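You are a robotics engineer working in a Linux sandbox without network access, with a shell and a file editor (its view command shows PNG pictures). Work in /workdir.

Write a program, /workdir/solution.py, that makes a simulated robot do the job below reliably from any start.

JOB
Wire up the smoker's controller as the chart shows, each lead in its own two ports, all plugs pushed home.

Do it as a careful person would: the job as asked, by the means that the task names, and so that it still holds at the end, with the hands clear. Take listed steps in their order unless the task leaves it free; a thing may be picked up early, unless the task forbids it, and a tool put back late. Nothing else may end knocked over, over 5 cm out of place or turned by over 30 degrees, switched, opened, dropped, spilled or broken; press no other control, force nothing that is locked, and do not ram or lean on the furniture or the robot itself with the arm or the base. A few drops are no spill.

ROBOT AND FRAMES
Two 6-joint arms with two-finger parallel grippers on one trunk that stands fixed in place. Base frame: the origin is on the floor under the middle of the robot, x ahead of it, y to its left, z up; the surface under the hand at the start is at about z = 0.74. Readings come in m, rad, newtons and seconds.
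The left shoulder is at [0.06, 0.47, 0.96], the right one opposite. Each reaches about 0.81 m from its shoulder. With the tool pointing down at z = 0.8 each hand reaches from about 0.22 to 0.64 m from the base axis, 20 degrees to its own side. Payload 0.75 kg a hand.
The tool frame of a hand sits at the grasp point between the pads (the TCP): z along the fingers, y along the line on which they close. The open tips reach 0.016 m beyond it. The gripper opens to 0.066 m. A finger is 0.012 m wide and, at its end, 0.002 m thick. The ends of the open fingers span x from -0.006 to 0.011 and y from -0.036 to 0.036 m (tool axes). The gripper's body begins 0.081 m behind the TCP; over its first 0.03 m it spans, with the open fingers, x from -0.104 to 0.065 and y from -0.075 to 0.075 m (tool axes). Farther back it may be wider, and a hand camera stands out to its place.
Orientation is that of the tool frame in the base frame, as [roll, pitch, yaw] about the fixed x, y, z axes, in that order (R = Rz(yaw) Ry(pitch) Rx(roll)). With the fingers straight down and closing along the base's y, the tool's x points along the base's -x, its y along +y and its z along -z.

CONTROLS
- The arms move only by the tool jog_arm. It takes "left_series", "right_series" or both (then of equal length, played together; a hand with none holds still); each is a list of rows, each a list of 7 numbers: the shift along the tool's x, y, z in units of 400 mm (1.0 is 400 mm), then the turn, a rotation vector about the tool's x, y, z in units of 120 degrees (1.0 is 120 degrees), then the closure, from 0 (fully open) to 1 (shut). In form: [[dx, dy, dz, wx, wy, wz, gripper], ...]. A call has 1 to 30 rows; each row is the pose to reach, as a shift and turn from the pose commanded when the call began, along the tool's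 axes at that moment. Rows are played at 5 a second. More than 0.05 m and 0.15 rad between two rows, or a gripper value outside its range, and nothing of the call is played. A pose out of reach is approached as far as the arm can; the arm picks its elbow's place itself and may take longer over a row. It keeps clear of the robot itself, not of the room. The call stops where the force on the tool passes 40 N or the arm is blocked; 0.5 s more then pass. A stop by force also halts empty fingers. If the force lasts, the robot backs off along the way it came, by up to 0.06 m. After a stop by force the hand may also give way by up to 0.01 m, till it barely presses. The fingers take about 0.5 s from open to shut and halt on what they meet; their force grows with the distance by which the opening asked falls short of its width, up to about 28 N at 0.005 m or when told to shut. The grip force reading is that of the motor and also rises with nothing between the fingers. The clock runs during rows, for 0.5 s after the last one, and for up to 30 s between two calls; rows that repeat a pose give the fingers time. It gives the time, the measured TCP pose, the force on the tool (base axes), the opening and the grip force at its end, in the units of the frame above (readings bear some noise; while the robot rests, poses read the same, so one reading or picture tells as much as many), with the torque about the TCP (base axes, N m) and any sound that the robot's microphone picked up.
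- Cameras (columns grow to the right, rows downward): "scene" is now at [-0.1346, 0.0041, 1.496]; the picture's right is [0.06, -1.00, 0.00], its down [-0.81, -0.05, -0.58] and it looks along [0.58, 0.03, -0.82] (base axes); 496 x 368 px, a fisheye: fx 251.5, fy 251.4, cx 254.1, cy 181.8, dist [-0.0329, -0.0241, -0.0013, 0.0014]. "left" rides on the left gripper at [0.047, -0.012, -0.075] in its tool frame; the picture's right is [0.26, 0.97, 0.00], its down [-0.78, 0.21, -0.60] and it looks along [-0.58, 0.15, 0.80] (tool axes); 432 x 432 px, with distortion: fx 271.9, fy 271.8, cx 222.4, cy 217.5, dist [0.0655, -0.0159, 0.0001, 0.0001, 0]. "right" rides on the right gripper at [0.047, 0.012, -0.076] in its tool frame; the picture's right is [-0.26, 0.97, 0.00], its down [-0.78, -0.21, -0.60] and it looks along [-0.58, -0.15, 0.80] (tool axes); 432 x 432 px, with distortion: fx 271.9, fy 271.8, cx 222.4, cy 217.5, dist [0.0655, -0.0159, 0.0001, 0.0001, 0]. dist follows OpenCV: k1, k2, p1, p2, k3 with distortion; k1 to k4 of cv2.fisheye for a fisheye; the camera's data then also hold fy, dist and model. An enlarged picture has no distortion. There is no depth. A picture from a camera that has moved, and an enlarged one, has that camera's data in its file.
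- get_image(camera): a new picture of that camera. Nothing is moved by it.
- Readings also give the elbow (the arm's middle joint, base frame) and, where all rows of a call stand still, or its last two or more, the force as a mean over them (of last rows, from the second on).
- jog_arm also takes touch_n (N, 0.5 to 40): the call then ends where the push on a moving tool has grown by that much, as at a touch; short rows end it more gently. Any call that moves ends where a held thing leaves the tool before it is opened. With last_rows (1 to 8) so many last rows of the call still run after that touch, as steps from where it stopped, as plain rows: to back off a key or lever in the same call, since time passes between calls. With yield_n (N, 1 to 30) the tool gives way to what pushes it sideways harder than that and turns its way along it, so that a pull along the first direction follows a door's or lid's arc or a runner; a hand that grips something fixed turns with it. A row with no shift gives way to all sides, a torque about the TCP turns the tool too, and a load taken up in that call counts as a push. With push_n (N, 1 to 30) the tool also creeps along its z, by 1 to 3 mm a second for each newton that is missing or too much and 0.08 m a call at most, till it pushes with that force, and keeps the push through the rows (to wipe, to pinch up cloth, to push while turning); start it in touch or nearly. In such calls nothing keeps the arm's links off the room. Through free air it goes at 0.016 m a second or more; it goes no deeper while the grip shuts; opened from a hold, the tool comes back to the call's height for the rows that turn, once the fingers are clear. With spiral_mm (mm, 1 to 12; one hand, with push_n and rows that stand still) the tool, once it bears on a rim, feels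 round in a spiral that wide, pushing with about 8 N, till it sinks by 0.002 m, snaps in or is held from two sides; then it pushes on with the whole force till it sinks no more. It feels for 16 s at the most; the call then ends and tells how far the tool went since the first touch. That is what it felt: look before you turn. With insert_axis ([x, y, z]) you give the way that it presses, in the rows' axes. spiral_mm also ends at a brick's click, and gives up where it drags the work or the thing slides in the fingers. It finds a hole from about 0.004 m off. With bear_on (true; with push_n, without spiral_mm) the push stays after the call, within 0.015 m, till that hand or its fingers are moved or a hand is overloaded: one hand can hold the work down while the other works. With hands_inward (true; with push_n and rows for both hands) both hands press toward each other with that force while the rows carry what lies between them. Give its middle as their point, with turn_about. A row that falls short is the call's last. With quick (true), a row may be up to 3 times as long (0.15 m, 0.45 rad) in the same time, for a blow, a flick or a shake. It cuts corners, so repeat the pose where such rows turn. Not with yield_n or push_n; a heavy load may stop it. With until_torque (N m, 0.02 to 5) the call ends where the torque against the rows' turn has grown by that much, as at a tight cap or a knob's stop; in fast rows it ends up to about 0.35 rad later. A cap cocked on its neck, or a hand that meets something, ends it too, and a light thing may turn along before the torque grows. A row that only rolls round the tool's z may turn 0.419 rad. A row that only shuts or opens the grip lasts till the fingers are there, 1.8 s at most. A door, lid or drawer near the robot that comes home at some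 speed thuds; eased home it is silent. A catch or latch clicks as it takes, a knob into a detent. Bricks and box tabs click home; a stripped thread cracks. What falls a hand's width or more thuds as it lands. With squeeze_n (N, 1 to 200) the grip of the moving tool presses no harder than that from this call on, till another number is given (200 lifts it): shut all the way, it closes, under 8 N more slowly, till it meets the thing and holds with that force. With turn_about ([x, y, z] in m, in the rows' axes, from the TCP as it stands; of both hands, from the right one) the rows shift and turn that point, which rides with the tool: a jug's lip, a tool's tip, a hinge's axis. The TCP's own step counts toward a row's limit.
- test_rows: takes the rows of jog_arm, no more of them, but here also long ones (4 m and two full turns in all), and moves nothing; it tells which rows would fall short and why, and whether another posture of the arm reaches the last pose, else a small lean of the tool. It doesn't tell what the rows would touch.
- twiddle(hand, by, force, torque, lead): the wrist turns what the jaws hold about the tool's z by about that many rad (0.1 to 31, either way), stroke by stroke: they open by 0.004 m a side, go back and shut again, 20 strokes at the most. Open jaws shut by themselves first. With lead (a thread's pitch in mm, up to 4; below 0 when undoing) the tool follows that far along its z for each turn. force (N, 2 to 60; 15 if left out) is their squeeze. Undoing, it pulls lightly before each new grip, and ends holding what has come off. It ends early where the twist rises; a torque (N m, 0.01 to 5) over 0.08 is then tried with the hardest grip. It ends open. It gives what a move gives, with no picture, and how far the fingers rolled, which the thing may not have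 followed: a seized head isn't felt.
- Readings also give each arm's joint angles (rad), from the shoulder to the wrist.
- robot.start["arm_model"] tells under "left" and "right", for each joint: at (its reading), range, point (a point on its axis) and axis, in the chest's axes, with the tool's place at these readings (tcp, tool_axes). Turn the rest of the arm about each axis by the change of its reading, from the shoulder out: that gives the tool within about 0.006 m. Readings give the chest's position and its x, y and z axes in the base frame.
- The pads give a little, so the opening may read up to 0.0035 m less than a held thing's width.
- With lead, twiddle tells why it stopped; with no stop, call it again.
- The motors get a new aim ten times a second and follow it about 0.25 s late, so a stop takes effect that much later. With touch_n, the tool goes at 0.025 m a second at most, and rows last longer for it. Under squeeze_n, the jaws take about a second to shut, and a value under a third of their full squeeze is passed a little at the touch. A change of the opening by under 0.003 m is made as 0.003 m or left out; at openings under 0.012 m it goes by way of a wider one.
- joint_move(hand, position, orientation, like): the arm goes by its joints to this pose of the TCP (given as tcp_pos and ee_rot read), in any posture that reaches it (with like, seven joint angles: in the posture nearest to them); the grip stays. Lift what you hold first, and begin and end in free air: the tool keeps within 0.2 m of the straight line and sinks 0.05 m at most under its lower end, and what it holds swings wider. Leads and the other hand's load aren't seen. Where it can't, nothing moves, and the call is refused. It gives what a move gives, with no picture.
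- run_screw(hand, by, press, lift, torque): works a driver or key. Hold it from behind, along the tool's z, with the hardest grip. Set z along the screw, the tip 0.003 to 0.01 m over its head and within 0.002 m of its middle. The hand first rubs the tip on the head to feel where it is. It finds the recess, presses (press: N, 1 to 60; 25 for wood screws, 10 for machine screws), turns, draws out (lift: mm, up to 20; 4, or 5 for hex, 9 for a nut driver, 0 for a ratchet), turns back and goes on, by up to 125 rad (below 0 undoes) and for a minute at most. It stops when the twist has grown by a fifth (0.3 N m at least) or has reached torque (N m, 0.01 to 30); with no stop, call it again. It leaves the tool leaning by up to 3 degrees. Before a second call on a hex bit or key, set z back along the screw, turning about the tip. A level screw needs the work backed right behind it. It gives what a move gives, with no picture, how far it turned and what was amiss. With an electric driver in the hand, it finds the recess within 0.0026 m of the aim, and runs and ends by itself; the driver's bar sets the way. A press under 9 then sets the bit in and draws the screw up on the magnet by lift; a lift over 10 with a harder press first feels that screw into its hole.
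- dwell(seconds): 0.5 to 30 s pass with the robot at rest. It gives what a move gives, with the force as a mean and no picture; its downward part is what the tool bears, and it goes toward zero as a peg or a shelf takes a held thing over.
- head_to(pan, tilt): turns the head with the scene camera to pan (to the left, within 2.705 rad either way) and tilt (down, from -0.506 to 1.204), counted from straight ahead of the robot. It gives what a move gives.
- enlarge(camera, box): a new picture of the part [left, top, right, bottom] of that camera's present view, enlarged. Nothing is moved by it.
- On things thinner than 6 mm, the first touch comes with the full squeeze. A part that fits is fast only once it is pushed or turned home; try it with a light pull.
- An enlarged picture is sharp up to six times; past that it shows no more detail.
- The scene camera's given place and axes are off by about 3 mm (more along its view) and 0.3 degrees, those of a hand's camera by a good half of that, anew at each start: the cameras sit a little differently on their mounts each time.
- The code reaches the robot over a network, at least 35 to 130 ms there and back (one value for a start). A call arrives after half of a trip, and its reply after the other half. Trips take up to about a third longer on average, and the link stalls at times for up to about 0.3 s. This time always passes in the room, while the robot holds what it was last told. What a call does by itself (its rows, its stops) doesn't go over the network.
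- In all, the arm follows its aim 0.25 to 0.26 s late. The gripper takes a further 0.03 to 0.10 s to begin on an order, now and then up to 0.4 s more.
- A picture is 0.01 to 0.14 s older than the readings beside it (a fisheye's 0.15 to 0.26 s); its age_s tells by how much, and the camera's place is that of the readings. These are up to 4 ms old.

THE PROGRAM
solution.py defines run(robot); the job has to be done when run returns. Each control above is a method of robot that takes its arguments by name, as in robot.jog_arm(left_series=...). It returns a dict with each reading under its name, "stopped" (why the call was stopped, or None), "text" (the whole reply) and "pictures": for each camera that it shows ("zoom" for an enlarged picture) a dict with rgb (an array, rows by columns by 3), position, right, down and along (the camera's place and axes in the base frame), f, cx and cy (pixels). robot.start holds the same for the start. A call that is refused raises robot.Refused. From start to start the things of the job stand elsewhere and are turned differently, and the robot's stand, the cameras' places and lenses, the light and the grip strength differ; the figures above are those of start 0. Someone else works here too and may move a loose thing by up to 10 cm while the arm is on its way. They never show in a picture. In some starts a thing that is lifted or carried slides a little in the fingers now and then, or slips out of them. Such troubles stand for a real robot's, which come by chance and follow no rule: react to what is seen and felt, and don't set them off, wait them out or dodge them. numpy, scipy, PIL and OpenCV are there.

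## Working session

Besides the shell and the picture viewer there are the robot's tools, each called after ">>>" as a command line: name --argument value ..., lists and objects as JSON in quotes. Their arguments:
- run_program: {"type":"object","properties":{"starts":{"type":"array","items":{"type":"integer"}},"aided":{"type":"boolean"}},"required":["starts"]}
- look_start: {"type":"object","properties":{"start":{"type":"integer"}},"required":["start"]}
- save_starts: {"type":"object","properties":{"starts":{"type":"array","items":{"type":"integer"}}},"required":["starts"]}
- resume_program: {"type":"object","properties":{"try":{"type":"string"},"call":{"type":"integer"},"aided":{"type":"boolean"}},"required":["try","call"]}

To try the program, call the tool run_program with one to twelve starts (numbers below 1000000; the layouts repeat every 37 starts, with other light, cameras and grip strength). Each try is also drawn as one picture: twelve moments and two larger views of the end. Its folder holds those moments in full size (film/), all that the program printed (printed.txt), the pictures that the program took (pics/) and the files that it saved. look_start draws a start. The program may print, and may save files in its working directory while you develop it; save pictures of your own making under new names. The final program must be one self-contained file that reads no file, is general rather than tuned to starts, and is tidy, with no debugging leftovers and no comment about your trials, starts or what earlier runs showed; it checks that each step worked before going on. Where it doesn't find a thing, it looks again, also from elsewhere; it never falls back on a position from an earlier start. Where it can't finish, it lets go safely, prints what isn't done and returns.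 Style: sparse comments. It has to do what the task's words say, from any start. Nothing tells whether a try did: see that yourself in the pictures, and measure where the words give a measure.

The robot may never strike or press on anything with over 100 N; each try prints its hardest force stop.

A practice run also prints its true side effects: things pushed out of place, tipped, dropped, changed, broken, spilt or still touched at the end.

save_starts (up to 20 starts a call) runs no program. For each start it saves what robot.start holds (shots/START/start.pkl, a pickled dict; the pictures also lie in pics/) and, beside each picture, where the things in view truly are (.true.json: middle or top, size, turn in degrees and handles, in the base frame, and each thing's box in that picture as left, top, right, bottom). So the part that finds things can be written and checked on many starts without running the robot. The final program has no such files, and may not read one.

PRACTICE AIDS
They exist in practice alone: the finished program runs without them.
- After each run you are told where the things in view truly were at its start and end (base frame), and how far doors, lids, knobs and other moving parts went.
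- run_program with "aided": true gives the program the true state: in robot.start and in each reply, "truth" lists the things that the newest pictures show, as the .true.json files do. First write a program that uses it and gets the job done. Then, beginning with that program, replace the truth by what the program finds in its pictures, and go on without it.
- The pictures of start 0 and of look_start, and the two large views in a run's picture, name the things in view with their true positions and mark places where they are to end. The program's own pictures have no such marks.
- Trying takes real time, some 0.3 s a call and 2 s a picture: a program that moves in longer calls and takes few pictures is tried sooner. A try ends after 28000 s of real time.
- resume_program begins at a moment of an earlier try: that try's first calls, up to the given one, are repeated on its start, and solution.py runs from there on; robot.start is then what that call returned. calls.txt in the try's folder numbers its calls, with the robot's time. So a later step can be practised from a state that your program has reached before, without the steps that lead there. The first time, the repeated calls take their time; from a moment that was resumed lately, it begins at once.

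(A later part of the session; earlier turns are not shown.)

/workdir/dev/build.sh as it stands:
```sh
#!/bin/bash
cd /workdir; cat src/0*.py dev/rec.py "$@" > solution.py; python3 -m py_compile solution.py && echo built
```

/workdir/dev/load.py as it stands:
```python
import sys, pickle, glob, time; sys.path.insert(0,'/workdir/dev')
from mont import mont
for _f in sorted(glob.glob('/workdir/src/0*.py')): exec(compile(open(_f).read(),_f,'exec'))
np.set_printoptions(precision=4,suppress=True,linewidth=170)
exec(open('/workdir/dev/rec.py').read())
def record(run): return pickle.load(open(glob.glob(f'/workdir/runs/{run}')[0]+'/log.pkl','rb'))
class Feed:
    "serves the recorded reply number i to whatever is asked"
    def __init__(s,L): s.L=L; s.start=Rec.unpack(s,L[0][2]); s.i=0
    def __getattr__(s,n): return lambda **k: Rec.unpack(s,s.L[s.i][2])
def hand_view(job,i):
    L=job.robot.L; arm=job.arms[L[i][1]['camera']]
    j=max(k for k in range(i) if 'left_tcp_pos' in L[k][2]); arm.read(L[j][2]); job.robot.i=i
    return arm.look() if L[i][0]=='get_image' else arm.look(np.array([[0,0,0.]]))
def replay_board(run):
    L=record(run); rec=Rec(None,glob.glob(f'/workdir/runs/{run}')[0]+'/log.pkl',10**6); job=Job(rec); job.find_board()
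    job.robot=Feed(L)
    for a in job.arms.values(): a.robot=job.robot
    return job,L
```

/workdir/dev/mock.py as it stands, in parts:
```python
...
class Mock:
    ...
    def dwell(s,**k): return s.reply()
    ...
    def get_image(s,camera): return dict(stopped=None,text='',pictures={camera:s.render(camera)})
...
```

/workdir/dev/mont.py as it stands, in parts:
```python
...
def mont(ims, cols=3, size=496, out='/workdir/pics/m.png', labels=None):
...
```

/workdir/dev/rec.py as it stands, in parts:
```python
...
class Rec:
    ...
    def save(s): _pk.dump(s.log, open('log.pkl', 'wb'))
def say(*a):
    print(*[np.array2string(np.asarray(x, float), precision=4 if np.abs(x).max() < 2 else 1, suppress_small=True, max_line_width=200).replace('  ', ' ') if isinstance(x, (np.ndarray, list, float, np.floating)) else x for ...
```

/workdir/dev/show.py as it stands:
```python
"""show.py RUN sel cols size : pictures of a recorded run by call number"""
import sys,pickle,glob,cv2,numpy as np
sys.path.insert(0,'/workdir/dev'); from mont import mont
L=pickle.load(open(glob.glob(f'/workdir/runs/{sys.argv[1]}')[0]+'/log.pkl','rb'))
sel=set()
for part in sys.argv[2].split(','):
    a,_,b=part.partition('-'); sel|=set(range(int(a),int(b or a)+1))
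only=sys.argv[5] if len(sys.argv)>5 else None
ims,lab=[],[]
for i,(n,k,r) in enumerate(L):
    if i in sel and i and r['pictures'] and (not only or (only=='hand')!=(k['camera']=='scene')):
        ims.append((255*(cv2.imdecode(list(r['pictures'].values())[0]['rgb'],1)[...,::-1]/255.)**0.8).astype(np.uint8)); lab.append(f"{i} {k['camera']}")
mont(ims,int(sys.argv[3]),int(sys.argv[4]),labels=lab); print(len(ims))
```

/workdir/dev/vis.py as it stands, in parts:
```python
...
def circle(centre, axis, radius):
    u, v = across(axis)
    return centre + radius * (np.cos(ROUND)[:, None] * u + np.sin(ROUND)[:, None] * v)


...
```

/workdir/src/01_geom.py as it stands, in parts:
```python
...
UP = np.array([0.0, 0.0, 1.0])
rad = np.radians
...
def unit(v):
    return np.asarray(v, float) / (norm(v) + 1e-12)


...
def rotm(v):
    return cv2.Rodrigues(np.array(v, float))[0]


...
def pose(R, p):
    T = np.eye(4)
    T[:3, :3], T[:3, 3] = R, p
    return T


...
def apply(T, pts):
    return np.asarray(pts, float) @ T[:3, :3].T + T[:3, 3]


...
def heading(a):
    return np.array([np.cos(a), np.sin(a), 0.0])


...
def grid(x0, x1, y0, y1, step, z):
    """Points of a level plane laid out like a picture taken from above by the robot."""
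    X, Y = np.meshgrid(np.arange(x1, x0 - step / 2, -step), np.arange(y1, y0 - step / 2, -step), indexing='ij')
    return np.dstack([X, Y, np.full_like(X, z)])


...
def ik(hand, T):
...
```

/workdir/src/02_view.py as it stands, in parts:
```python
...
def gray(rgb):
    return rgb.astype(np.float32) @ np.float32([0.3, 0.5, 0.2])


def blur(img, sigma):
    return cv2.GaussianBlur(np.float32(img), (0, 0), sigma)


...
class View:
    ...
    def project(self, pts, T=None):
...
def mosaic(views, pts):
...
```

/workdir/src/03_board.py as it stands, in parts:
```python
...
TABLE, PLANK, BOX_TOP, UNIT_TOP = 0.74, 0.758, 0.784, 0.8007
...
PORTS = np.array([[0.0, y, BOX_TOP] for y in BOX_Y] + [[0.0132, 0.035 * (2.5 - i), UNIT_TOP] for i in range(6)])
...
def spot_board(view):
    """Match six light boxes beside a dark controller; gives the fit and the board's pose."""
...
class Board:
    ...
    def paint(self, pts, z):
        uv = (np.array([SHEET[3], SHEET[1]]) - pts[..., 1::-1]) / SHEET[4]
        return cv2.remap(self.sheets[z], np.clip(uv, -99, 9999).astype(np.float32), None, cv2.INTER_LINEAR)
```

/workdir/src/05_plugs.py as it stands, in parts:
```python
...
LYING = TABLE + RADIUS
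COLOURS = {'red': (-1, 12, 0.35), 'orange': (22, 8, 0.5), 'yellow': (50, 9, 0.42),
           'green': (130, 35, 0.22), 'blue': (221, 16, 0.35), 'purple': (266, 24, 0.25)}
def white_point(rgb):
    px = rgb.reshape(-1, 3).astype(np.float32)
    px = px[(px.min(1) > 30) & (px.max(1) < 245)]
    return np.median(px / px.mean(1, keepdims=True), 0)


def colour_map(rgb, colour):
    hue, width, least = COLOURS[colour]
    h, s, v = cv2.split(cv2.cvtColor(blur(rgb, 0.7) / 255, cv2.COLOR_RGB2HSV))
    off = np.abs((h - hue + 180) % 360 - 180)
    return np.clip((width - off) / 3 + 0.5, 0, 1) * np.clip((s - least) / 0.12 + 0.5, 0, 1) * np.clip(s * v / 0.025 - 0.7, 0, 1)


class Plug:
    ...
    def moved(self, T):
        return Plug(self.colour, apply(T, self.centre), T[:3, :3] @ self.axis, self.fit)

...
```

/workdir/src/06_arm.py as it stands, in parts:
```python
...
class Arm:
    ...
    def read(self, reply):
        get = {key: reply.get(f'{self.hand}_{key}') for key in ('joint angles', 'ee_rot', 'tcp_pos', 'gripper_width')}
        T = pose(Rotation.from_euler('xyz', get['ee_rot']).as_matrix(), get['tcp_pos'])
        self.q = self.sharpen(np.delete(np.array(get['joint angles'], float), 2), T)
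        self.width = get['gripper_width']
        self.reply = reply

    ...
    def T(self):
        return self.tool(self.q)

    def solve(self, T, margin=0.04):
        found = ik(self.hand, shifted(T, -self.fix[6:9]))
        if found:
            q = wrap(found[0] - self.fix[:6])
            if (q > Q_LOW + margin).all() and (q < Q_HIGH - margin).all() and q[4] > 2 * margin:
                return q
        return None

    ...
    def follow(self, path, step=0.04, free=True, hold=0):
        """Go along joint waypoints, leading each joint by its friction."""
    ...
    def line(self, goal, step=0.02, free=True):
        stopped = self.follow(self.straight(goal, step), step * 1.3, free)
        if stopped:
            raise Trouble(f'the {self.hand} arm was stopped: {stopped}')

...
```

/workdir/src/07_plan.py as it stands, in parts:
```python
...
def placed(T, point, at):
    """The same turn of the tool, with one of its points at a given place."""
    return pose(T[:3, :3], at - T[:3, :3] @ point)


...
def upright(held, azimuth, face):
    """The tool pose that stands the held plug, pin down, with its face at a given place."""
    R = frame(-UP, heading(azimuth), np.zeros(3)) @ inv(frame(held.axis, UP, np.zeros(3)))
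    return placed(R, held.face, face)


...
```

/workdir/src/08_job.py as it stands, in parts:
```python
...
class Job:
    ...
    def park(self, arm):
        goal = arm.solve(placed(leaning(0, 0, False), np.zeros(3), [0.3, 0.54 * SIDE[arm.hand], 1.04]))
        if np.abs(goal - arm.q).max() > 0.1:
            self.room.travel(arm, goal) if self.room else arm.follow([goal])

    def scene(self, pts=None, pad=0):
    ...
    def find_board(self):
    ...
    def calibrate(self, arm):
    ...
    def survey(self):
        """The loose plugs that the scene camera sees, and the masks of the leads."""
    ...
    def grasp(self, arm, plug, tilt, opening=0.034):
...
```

View /workdir/pics/m.png

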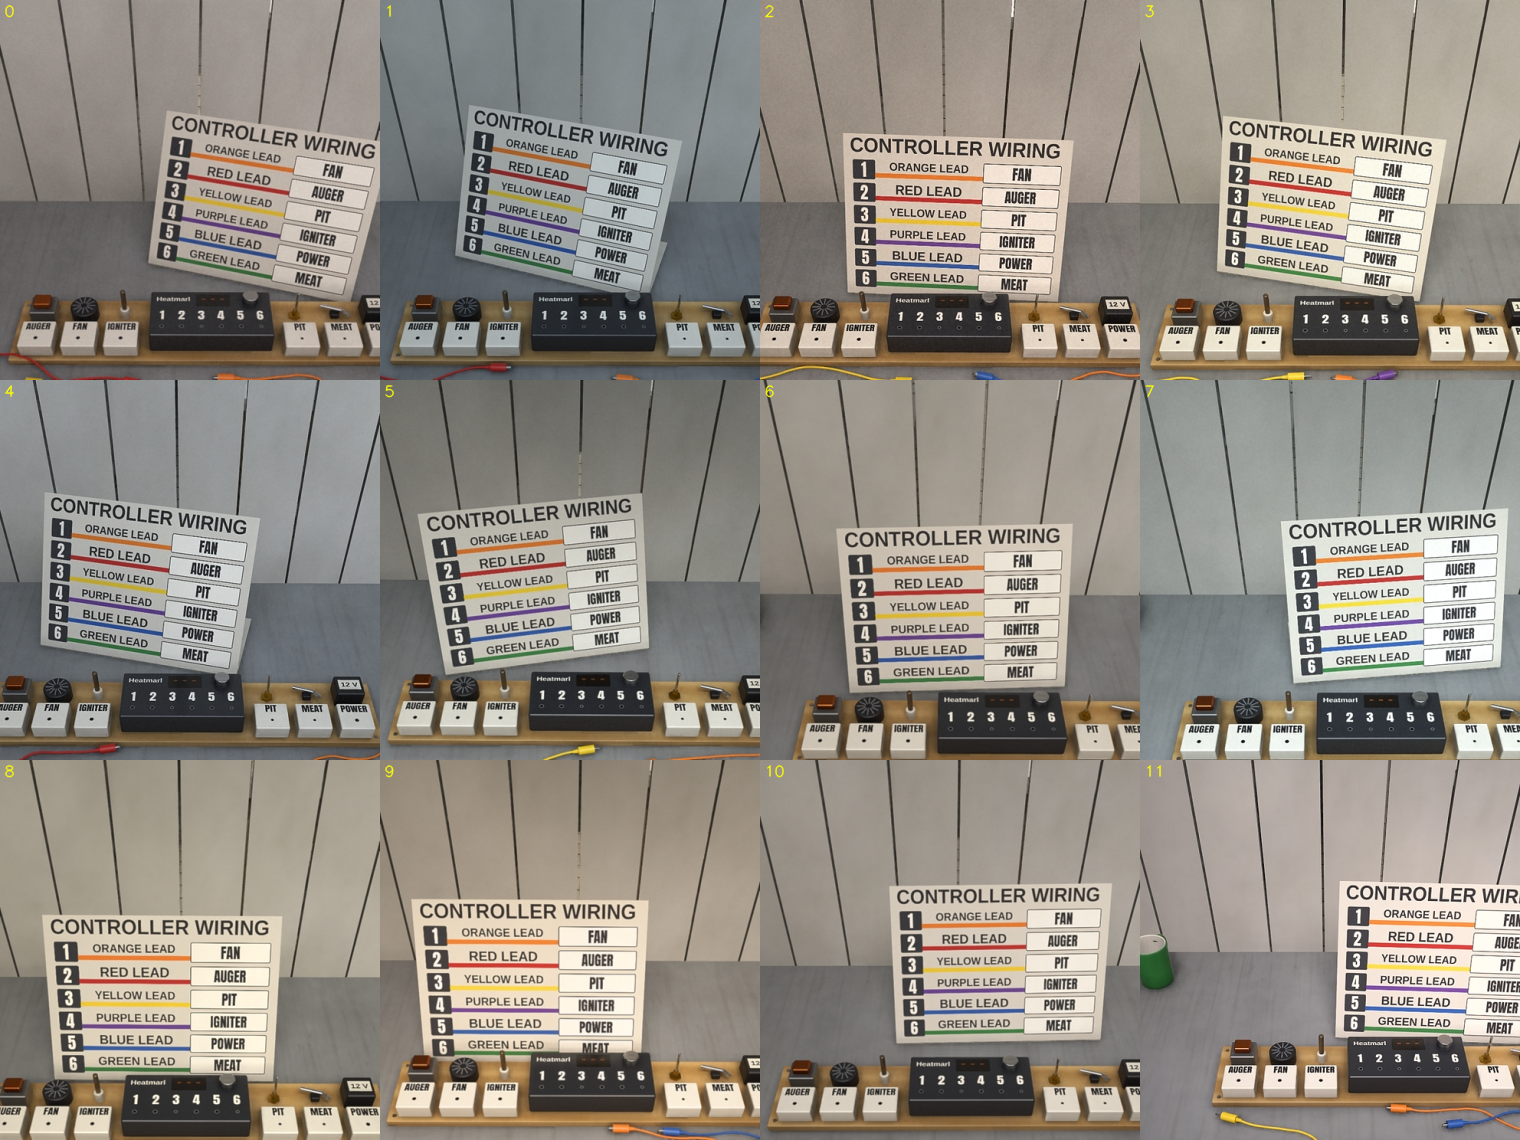

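```bash
cd /workdir && git init -q 2>/dev/null; mv src/08_job.py src/09_job.py; mv src/07_plan.py src/08_plan.py; mv src/06_arm.py src/07_arm.py
cat > src/06_chart.py <<'E'


# The chart

def stripes(view, board):
    """The two ends of each colour's stripe behind the board, in pixels, the top row first."""
    edge = view.project(apply(board.T, [[0.1, -0.3, PLANK], [0.1, 0.3, PLANK]]))[:, 1].max()
    found = []
    for colour in COLOURS:
        mask = colour_map(view.rgb / view.white, colour) > 0.5
        mask[int(np.clip(edge, 0, view.size[1])):] = False
        labels, count = ndimage.label(mask)
        lines = []
        for k in np.flatnonzero(np.bincount(labels.ravel())[1:] > 30) + 1:
            uv = np.argwhere(labels == k)[:, ::-1]
            _, spread, axes = np.linalg.svd(uv - uv.mean(0), full_matrices=False)
            way = axes[0] * np.sign(axes[0, 0])
            run = np.percentile((uv - uv.mean(0)) @ way, [1, 99])
            if spread[0] > 7 * spread[1] and way[0] > 0.8 and 0.06 < np.ptp(run) / view.f < 0.25:
                lines.append((colour, uv.mean(0) + run[:, None] * way))
        found += lines
    if not found:
        return []
    groups = [[b for b in found if (np.abs(b[1] - a[1]).mean(0) < np.array([0.03, 0.17]) * view.f).all()] for a in found]
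    return sorted(max(groups, key=len), key=lambda stripe: stripe[1][:, 1].mean())


def glyphs(patch, light):
    """The print in a patch, cut to its own bounds and brought to one size."""
    ink = (patch - np.median(patch)) * (1 if light else -1)
    rows, columns = np.nonzero(ink > 0.45 * np.percentile(ink, 99) + 1e-6)
    if len(rows) < 20:
        return np.zeros(24 * 64)
    ink = blur(cv2.resize(ink[rows.min():rows.max() + 1, columns.min():columns.max() + 1], (64, 24)), 1.2)
    return unit(ink.ravel() - ink.mean())


def read_chart(view, board):
    """Each colour's two ports, by likeness of the chart's print to the print beside the ports."""
    rows = stripes(view, board)
    if sorted(colour for colour, _ in rows) != sorted(COLOURS):
        return None
    ends = np.float32([[[0, 40 * k], [200, 40 * k]] for k in range(6)])
    H = cv2.findHomography(ends.reshape(-1, 2), np.float32([uv for _, uv in rows]).reshape(-1, 2), cv2.RANSAC, 3.0)[0]
    if H is None:
        return None
    flat = cv2.warpPerspective(gray(view.rgb), H @ [[1, 0, -50], [0, 1, -40], [0, 0, 1]], (420, 280),
                               flags=cv2.INTER_LINEAR | cv2.WARP_INVERSE_MAP)
    view.flat = flat
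    wiring = {colour: [] for colour, _ in rows}
    for ports, (left, right), half, light in ((range(6), (258, 376), 0.027, False), (range(6, 12), (17, 45), 0.012, True)):
        printed = [glyphs(gray(board.paint(grid(0.013, 0.038, -half, half, 0.0005, 0) + PORTS[i], PORTS[i, 2])), light)
                   for i in ports]
        charted = [glyphs(flat[40 * k + 20:40 * k + 48, left:right], light) for k in range(6)]
        likeness = np.array(charted) @ np.array(printed).T
        view.dbg = getattr(view, 'dbg', []) + [likeness]
        match = linear_sum_assignment(-likeness)[1]
        if np.sum((likeness.argmax(1) == match) & (likeness.max(1) > 0.6)) < 5:
            return None
        for (colour, _), k in zip(rows, match):
            wiring[colour].append(ports[k])
    return wiring
E
cat >> dev/load.py <<'E'
def old_board(s):
    L=record(f'011_start{s}'); wide=View(L[0]['pic']); white=white_point(wide.rgb)
    V=[View(e['pic']) for e in L]
    b=Board(spot_board(wide)[1],V[1:4])
    for v in V: v.white=white; v.T=v.given@b.camera_error
    return b,V,L
E
cat > dev/t.py <<'E'
exec(open('/workdir/dev/load.py').read())
ims=[]
for s in range(12):
    b,V,L=old_board(s); v=V[4]
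    print(s,[c for c,_ in stripes(v,b)],read_chart(v,b))
    for l in getattr(v,'dbg',[]): print('   ',np.round(l.max(1),2),np.round(np.sort(l,1)[:,-2],2))
    if hasattr(v,'flat'):
        im=cv2.cvtColor(np.uint8(v.flat),cv2.COLOR_GRAY2BGR)
        for k in range(6):
            for a,c in ((258,376),(17,45)): cv2.rectangle(im,(a,40*k+20),(c,40*k+48),(0,0,255))
        ims.append(im)
mont(ims,4,400,labels=list(range(len(ims))))
E
python3 dev/t.py
```

```text
0 ['orange', 'red', 'yellow', 'purple', 'blue', 'green'] None
    [ 0.03  0.1  -0.    0.12  0.08  0.06] [-0.01 -0.01 -0.01 -0.03  0.01 -0.01]
1 ['orange', 'red', 'yellow', 'purple', 'blue', 'green'] None
    [0.04 0.07 0.01 0.1  0.07 0.04] [-0.02 -0.02 -0.   -0.03 -0.02 -0.01]
2 ['orange', 'red', 'yellow', 'purple', 'blue', 'green'] None
    [0.08 0.08 0.01 0.08 0.06 0.08] [ 0.02 -0.03 -0.01  0.01  0.   -0.01]
3 ['orange', 'red', 'yellow', 'purple', 'blue', 'green'] None
    [0.02 0.06 0.   0.09 0.06 0.02] [-0.03 -0.04 -0.02 -0.03 -0.02 -0.  ]
4 ['orange', 'red', 'yellow', 'purple', 'blue', 'green'] None
    [ 0.04  0.08 -0.    0.06  0.05  0.02] [-0.04 -0.04 -0.01 -0.05 -0.02 -0.03]
5 ['orange', 'red', 'yellow', 'purple', 'blue', 'green'] None
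    [0.03 0.09 0.   0.04 0.02 0.04] [ 0.01 -0.06 -0.01  0.03  0.01 -0.01]
6 ['orange', 'red', 'yellow', 'purple', 'blue', 'green'] None
    [0.05 0.1  0.03 0.05 0.03 0.05] [-0.02 -0.07 -0.    0.04  0.02 -0.01]
7 ['orange', 'red', 'yellow', 'purple', 'blue', 'green'] None
    [0.04 0.07 0.   0.09 0.06 0.02] [-0.05 -0.05 -0.01 -0.   -0.01  0.01]
8 ['orange', 'red', 'yellow', 'purple', 'blue', 'green'] None
    [0.04 0.2  0.02 0.33 0.07 0.05] [ 0.01  0.1   0.01  0.1   0.04 -0.02]
9 ['orange', 'red', 'yellow', 'purple', 'blue'] None
10 ['orange', 'red', 'yellow', 'purple', 'blue', 'green'] None
    [0.03 0.07 0.02 0.1  0.08 0.02] [-0.03 -0.03 -0.   -0.05  0.   -0.  ]
11 ['orange', 'red', 'yellow', 'purple', 'blue', 'green'] None
    [0.2  0.11 0.21 0.18 0.32 0.14] [0.2  0.1  0.07 0.15 0.2  0.14]
```

View /workdir/pics/m.png

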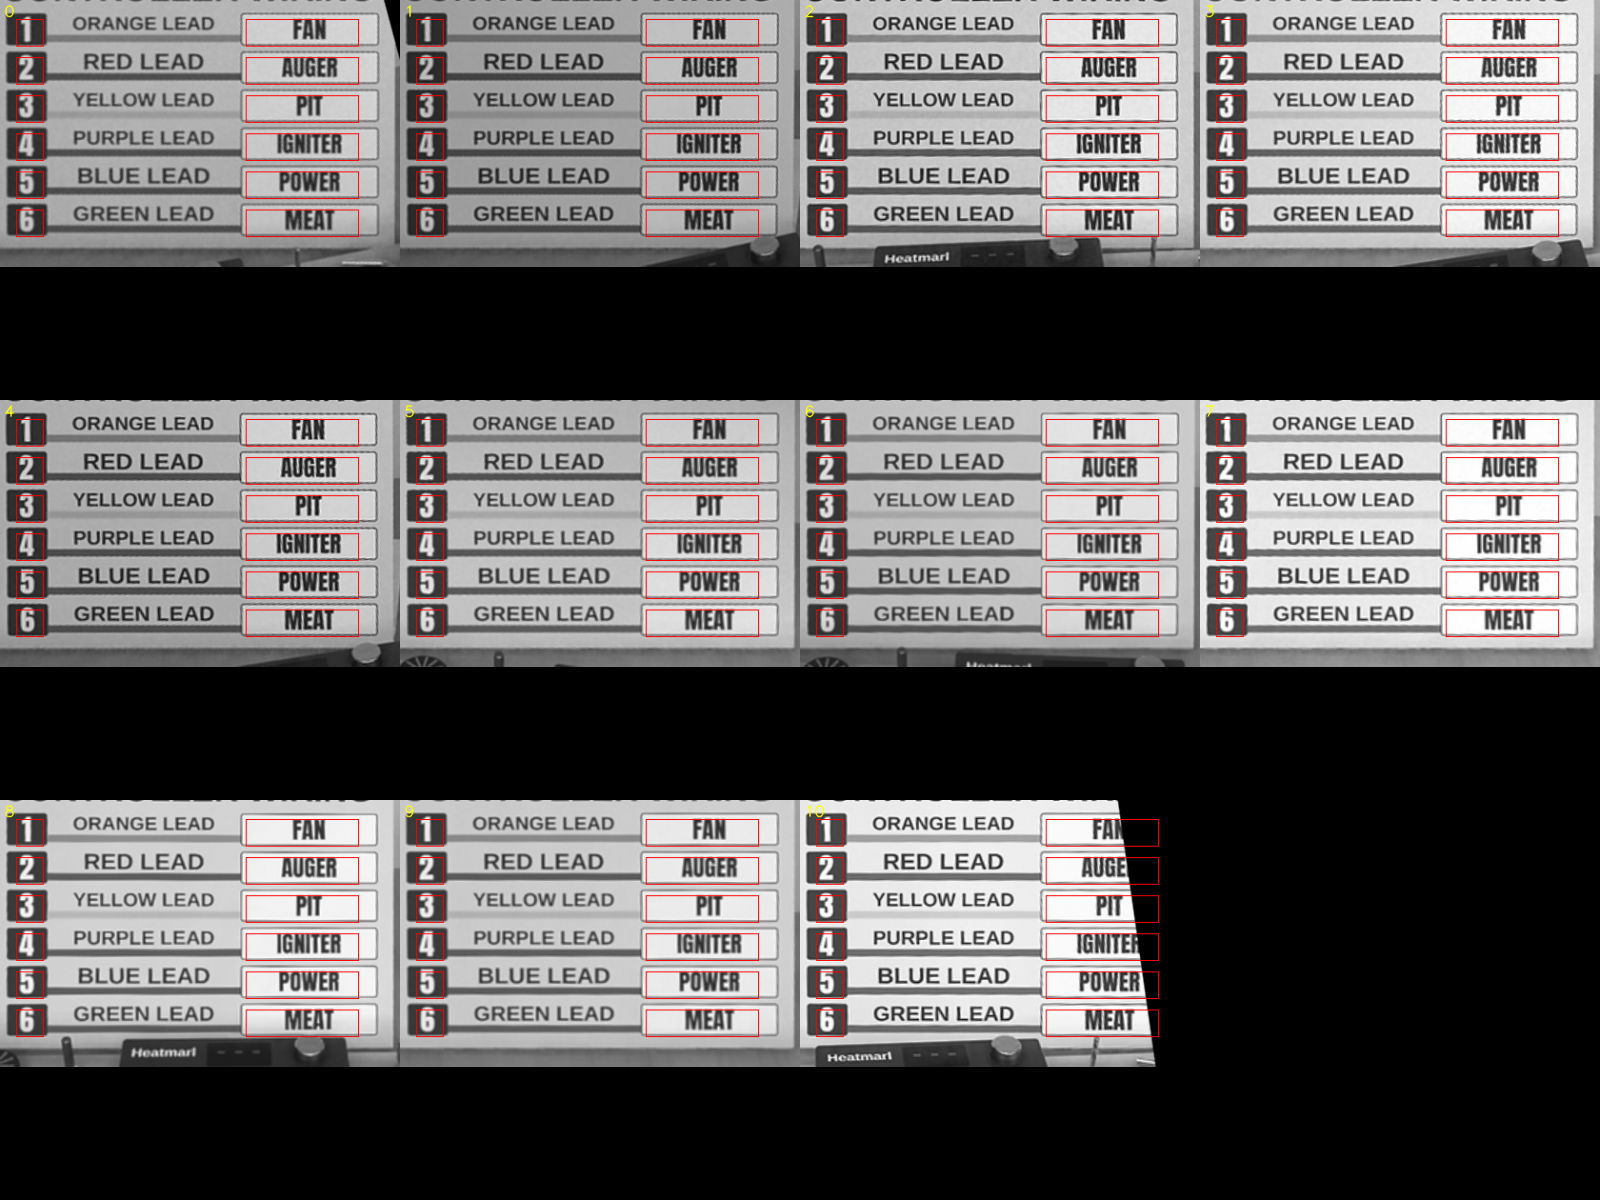

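```bash
cd /workdir && python3 - <<'E'
s=open('src/06_chart.py').read()
s=s[:s.index('def read_chart')]+'''def read_chart(view, board):
    """Each colour's two ports, by likeness of the chart's print to the print beside the ports."""
    rows = stripes(view, board)
    colours = [colour for colour, _ in rows]
    if len(rows) < 5 or len(set(colours)) < len(rows):
        return None
    ends = np.float32([[u, 40 * k + 40] for k in range(len(rows)) for u in (50, 250)])
    H = cv2.findHomography(ends, np.float32([uv for _, uv in rows]).reshape(-1, 2), cv2.RANSAC, 3.0)[0]
    if H is None:
        return None
    flat = cv2.warpPerspective(gray(view.rgb), H, (420, 280), flags=cv2.INTER_LINEAR | cv2.WARP_INVERSE_MAP)
    colours += [colour for colour in COLOURS if colour not in colours]  # a hidden last row takes what is left
    wiring = {colour: [] for colour in colours}
    for first, columns, half, light in ((0, slice(275, 375), 0.027, False), (6, slice(14, 42), 0.012, True)):
        printed = [glyphs(gray(board.paint(grid(0.015, 0.0375, -half, half, 0.0005, 0) + port, port[2])), light)
                   for port in PORTS[first:first + 6]]
        charted = [glyphs(flat[40 * k + 17:40 * k + 46, columns], light) for k in range(6)]
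        likeness = np.array(charted) @ np.array(printed).T
        view.dbg = getattr(view, 'dbg', []) + [likeness]
        match = linear_sum_assignment(-likeness)[1]
        if np.sum((likeness.argmax(1) == match) & (likeness.max(1) > 0.55)) < 5:
            return None
        for colour, k in zip(colours, match):
            wiring[colour].append(first + int(k))
    return wiring
'''
open('src/06_chart.py','w').write(s)
E
cat > dev/t.py <<'E'
exec(open('/workdir/dev/load.py').read())
ims=[]
for s in range(12):
    b,V,L=old_board(s); v=V[4]
    print(s,len(stripes(v,b)),read_chart(v,b))
    for l in getattr(v,'dbg',[]): print('   ',np.round(l.max(1),2),np.round(np.sort(l,1)[:,-2],2))
    if s<4: ims.append(np.hstack([b.paint(grid(0.008, 0.042, -0.03, 0.03, 0.0005, 0) + p, p[2]) for p in PORTS[[0,1,2,3,4,5,6,8,10]]]))
cv2.imwrite('pics/m.png',cv2.resize(np.vstack(ims)[...,::-1],None,fx=1.4,fy=1.4))
E
python3 dev/t.py
```

```text
0 6 {'orange': [1, 6], 'red': [0, 7], 'yellow': [3, 8], 'purple': [2, 9], 'blue': [5, 10], 'green': [4, 11]}
    [0.97 0.98 0.99 0.96 0.98 0.99] [0.26 0.21 0.27 0.27 0.29 0.18]
    [0.97 0.98 0.99 0.97 0.98 0.97] [0.46 0.53 0.56 0.44 0.58 0.66]
1 6 {'orange': [1, 6], 'red': [0, 7], 'yellow': [3, 8], 'purple': [2, 9], 'blue': [5, 10], 'green': [4, 11]}
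    [0.97 0.95 0.98 0.97 0.96 0.99] [0.21 0.18 0.19 0.35 0.33 0.18]
    [0.98 0.99 0.96 0.97 0.95 0.86] [0.5  0.43 0.54 0.42 0.59 0.57]
2 6 {'orange': [1, 6], 'red': [0, 7], 'yellow': [3, 8], 'purple': [2, 9], 'blue': [5, 10], 'green': [4, 11]}
    [0.96 0.97 0.98 0.97 0.97 0.95] [0.22 0.28 0.24 0.36 0.37 0.13]
    [0.98 0.99 0.97 0.94 0.91 0.95] [0.41 0.45 0.54 0.4  0.57 0.56]
3 6 {'orange': [1, 6], 'red': [0, 7], 'yellow': [3, 8], 'purple': [2, 9], 'blue': [5, 10], 'green': [4, 11]}
    [0.92 0.9  0.98 0.94 0.96 0.99] [0.25 0.22 0.21 0.33 0.34 0.2 ]
    [0.99 0.99 0.95 0.96 0.95 0.88] [0.48 0.42 0.51 0.41 0.57 0.54]
4 6 {'orange': [1, 6], 'red': [0, 7], 'yellow': [3, 8], 'purple': [2, 9], 'blue': [5, 10], 'green': [4, 11]}
    [0.92 0.95 0.97 0.96 0.96 0.92] [0.24 0.18 0.22 0.34 0.36 0.13]
    [0.94 0.96 0.98 0.93 0.9  0.95] [0.45 0.5  0.55 0.4  0.62 0.59]
5 6 {'orange': [1, 6], 'red': [0, 7], 'yellow': [3, 8], 'purple': [2, 9], 'blue': [5, 10], 'green': [4, 11]}
    [0.98 0.96 0.95 0.97 0.98 0.99] [0.27 0.21 0.23 0.28 0.31 0.19]
    [0.97 0.99 0.98 0.94 0.98 0.93] [0.39 0.42 0.54 0.46 0.67 0.61]
6 6 {'orange': [1, 6], 'red': [0, 7], 'yellow': [3, 8], 'purple': [2, 9], 'blue': [5, 10], 'green': [4, 11]}
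    [0.97 0.96 0.94 0.95 0.97 0.95] [0.27 0.24 0.23 0.25 0.31 0.18]
    [0.98 0.95 0.98 0.96 0.93 0.97] [0.43 0.38 0.5  0.43 0.55 0.57]
7 6 {'orange': [1, 6], 'red': [0, 7], 'yellow': [3, 8], 'purple': [2, 9], 'blue': [5, 10], 'green': [4, 11]}
    [0.96 0.99 0.96 0.94 0.98 0.95] [0.24 0.34 0.23 0.31 0.35 0.17]
    [0.96 0.99 0.91 0.97 0.9  0.98] [0.44 0.48 0.52 0.38 0.69 0.56]
8 6 {'orange': [1, 6], 'red': [0, 7], 'yellow': [3, 8], 'purple': [2, 9], 'blue': [5, 10], 'green': [4, 11]}
    [0.98 0.95 0.95 0.95 0.95 0.98] [0.25 0.26 0.19 0.31 0.34 0.19]
    [0.94 0.99 0.97 0.96 0.95 0.95] [0.5  0.46 0.51 0.44 0.65 0.61]
9 5 {'orange': [1, 6], 'red': [0, 7], 'yellow': [3, 8], 'purple': [2, 9], 'blue': [5, 10], 'green': [4, 11]}
    [0.94 0.92 0.98 0.95 0.94 0.  ] [ 0.27  0.17  0.23  0.33  0.3  -0.04]
    [0.96 0.99 0.98 0.98 0.91 0.83] [0.46 0.47 0.49 0.45 0.54 0.52]
10 6 {'orange': [1, 6], 'red': [0, 7], 'yellow': [3, 8], 'purple': [2, 9], 'blue': [5, 10], 'green': [4, 11]}
    [0.97 0.91 0.98 0.97 0.97 0.94] [0.29 0.21 0.24 0.27 0.32 0.18]
    [0.98 0.97 0.98 0.97 0.93 0.94] [0.46 0.49 0.51 0.45 0.6  0.53]
11 6 None
    [0.2  0.12 0.11 0.17 0.33 0.29] [0.18 0.09 0.08 0.13 0.27 0.22][ WARN:0@15.790] global loadsave.cpp:1063 imwrite_ Unsupported depth image for selected encoder is fallbacked to CV_8U.
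```

View /workdir/pics/m.png

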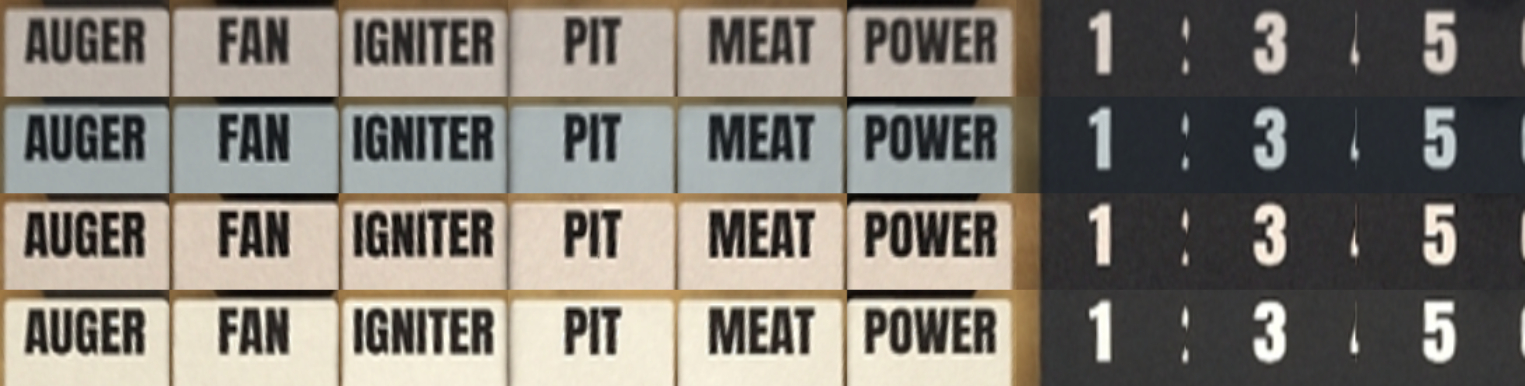

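```bash
cd /workdir && python3 dev/show.py 013_start0 53-55,182-184,318-320 3 496
```

```text
9
```

View /workdir/pics/m.png

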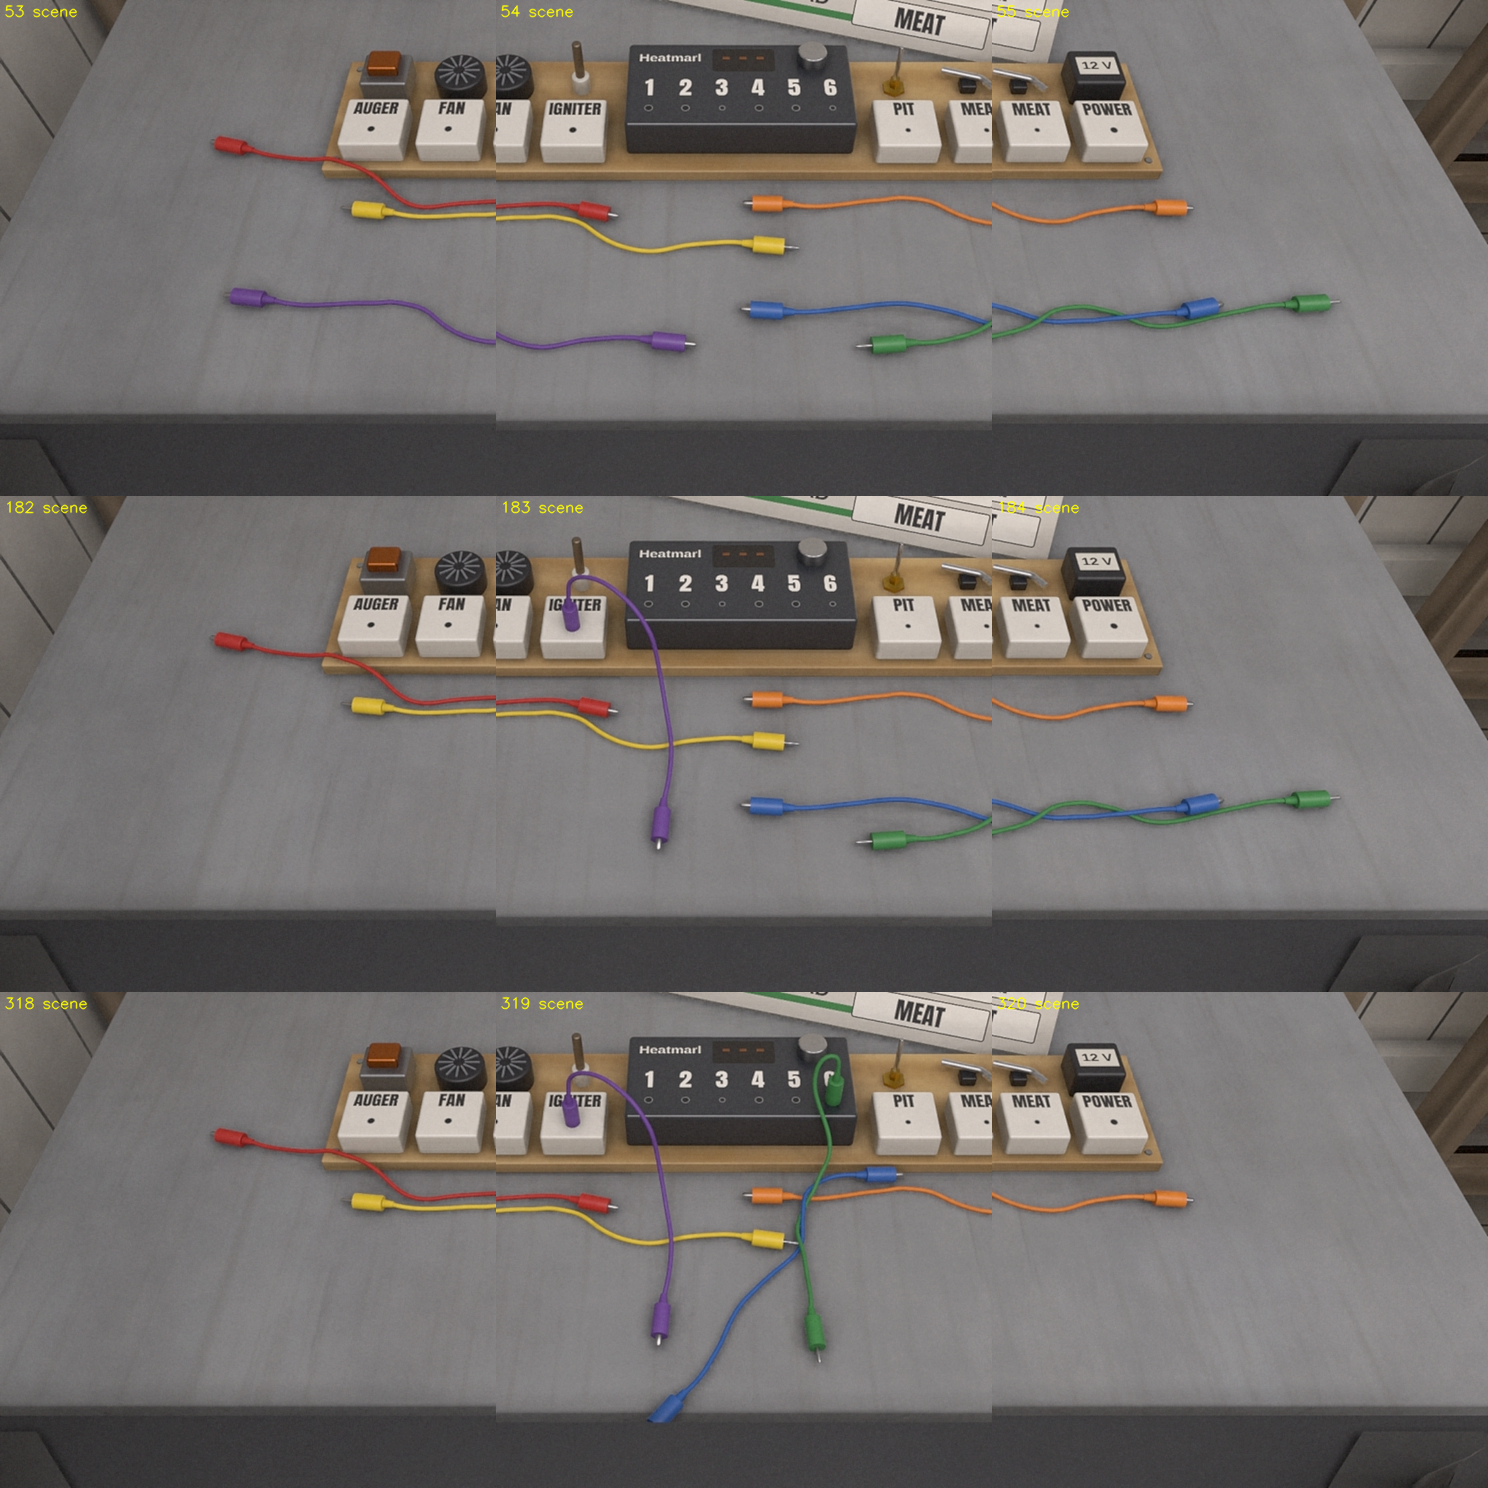

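```bash
cd /workdir && cat > dev/t.py <<'E'
exec(open('/workdir/dev/load.py').read())
ims=[]; S=[]
for s in range(12):
    b,V,L=old_board(s); S.append((b.T,b.camera_error))
    cells=grid(0.17,0.6,-0.68,0.62,0.001,LYING)
    img=mosaic([V[0],V[5],V[6]],cells)[0]/V[0].white
    img=np.uint8(np.clip(img*130/np.median(img),0,255))[...,::-1].copy()
    cv2.putText(img,f'{s} board {b.T[0,3]:.3f} {b.T[1,3]:.3f}',(5,25),0,0.9,(0,255,255),2)
    for y in (0.47,0,-0.47): cv2.circle(img,(int((0.62-y)*1000),425),6,(0,0,255),-1)
    ims.append(cv2.resize(img,None,fx=0.62,fy=0.62,interpolation=cv2.INTER_AREA))
cv2.imwrite('pics/m.png',np.vstack([np.hstack(ims[i:i+2]) for i in range(0,12,2)]))
E
python3 dev/t.py
```

```text
(no output)
```

View /workdir/pics/m.png

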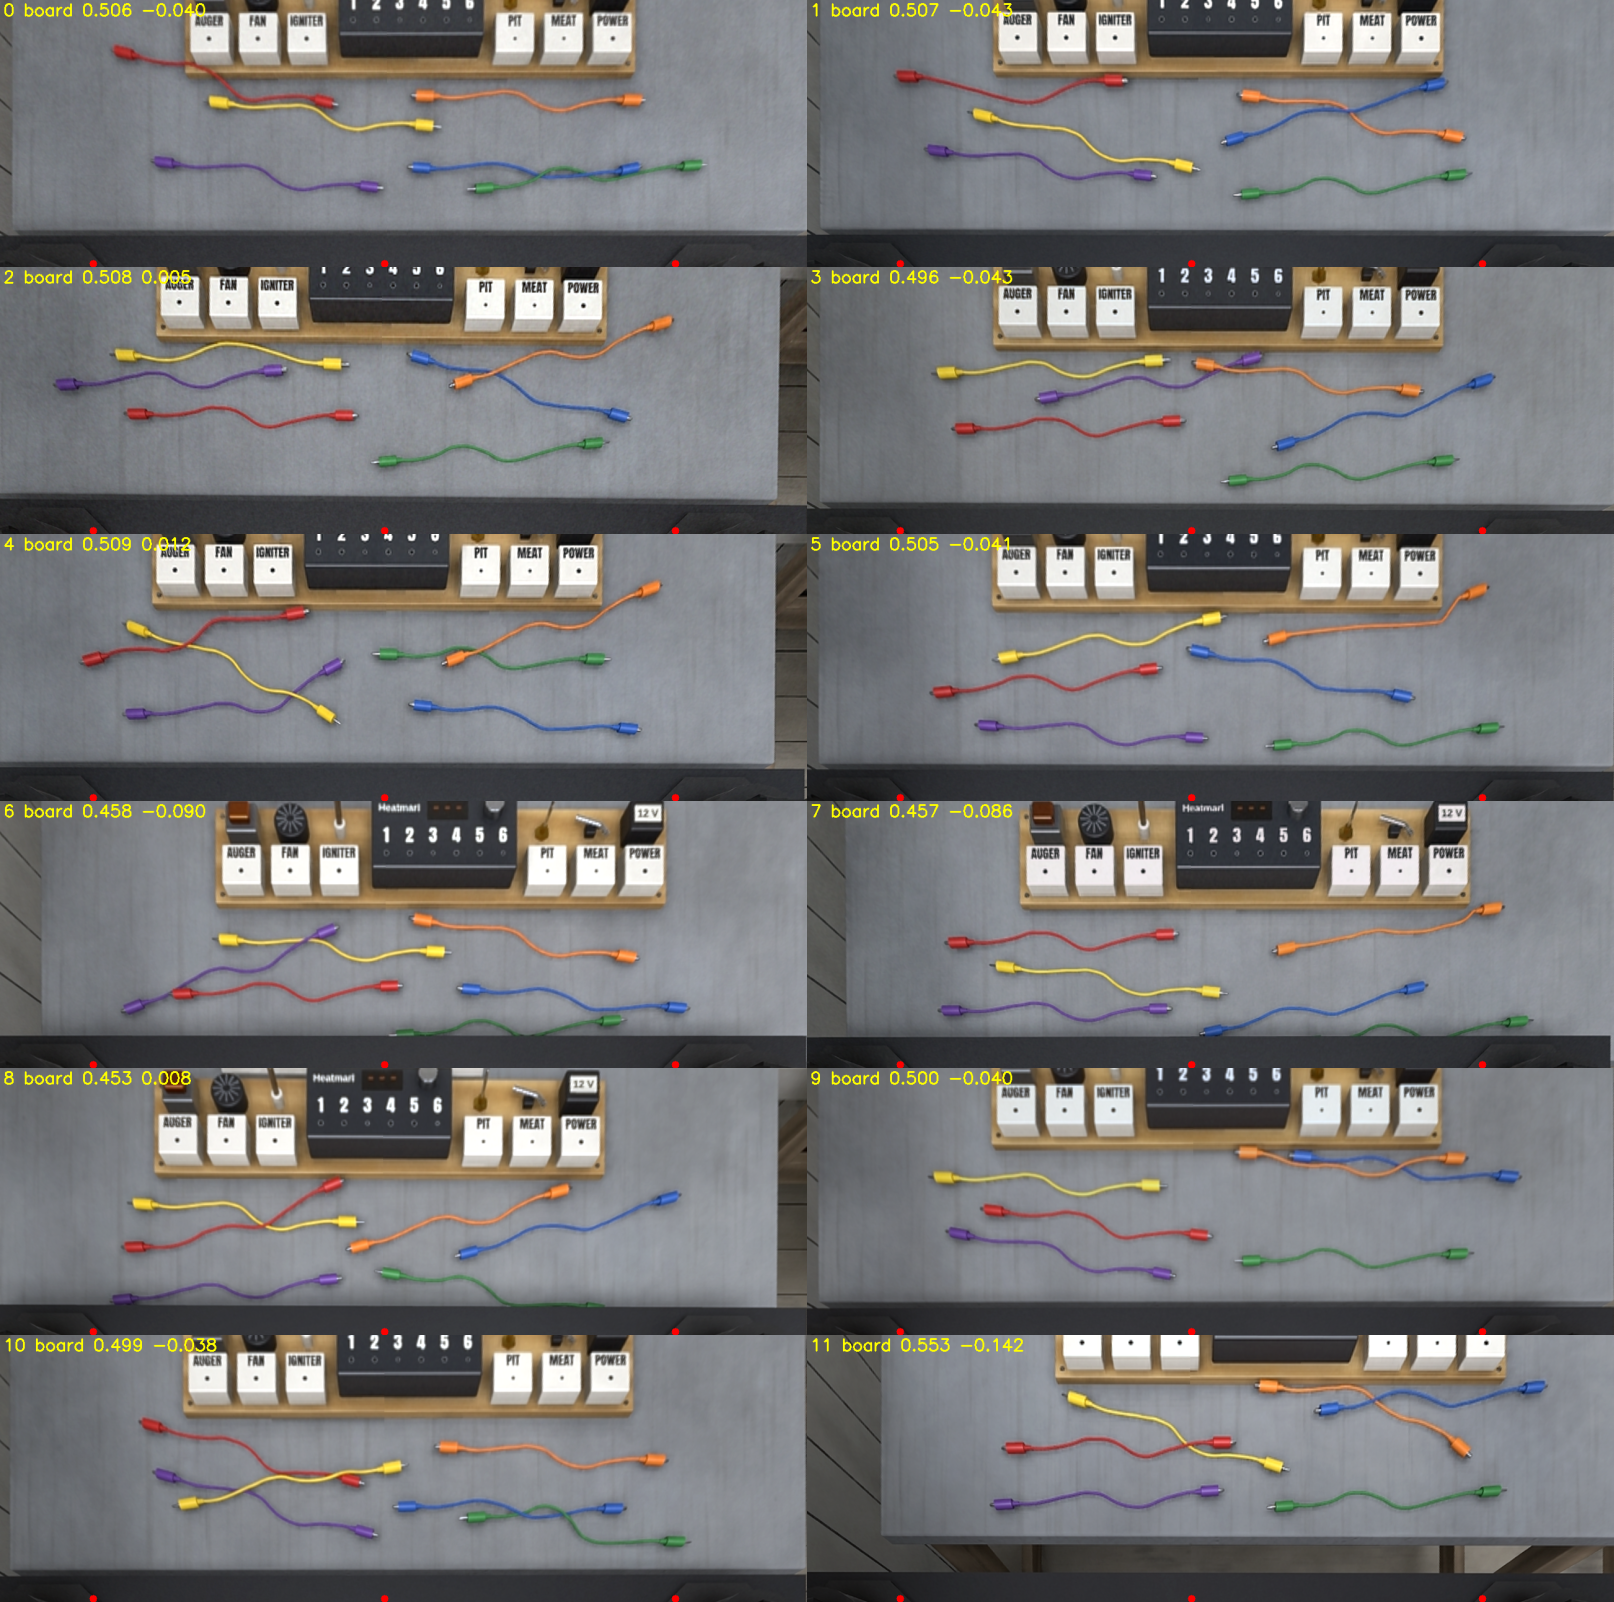

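```bash
cd /workdir && cat > dev/x4.py <<'E'

def tell(job, tag, arm, held):
    r = job.robot.get_image(camera='scene')
    p = held.moved(arm.T)
    say(tag, job.robot.n, 'held', p.centre, p.axis, 'q', np.round(arm.q, 2))
    for t in r.get('truth', []):
        if t['name'].startswith(held.colour + ' plug'): print('     ', t)

def run(robot):
    rec = Rec(robot, '/workdir/runs/013_start0/log.pkl', 52)
    try:
        job = Job(rec)
        job.find_board()
        for arm in job.arms.values():
            job.calibrate(arm)
            job.park(arm)
        job.survey()
        arm = job.arms['left']
        plug = max(job.loose['red'], key=lambda p: p.centre[1])
        held = job.grasp(arm, plug, rad(40))
        for h in (0.16, 0.24, 0.32, 0.39):
            c = held.moved(arm.T).centre
            arm.line(placed(arm.T, held.centre, np.r_[c[0] - 0.025, c[1] - 0.03, TABLE + h]))
            rec.dwell(seconds=1)
            tell(job, f'lift {h}', arm, held)
        port = job.board.ports[0]
        u = heading(rad(180 + 35))
        az = rad(-30)
        for lean, back, h in ((60, 0.1, 0.37), (30, 0.1, 0.34), (0, 0.1, 0.3), (30, 0.1, 0.3), (30, 0.09, 0.24), (20, 0.06, 0.19), (10, 0.03, 0.15), (0, 0.01, 0.11)):
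            T = upright(held, az, np.zeros(3))
            T = placed(pose(rotm(np.cross(UP, u) * rad(lean)), np.zeros(3)) @ T, held.centre, (port + u * back) * [1, 1, 0] + UP * (TABLE + h))
            q = arm.solve(T)
            if q is None: say('no ik', lean, ik('left', T)); continue
            arm.follow([q], 0.02)
            rec.dwell(seconds=1)
            tell(job, f'lean {lean} {h}', arm, held)
            job.scene(held.moved(arm.T).centre - UP * 0.1, 75)
    finally:
        rec.save()
E
dev/build.sh dev/x4.py
```

```text
built
```

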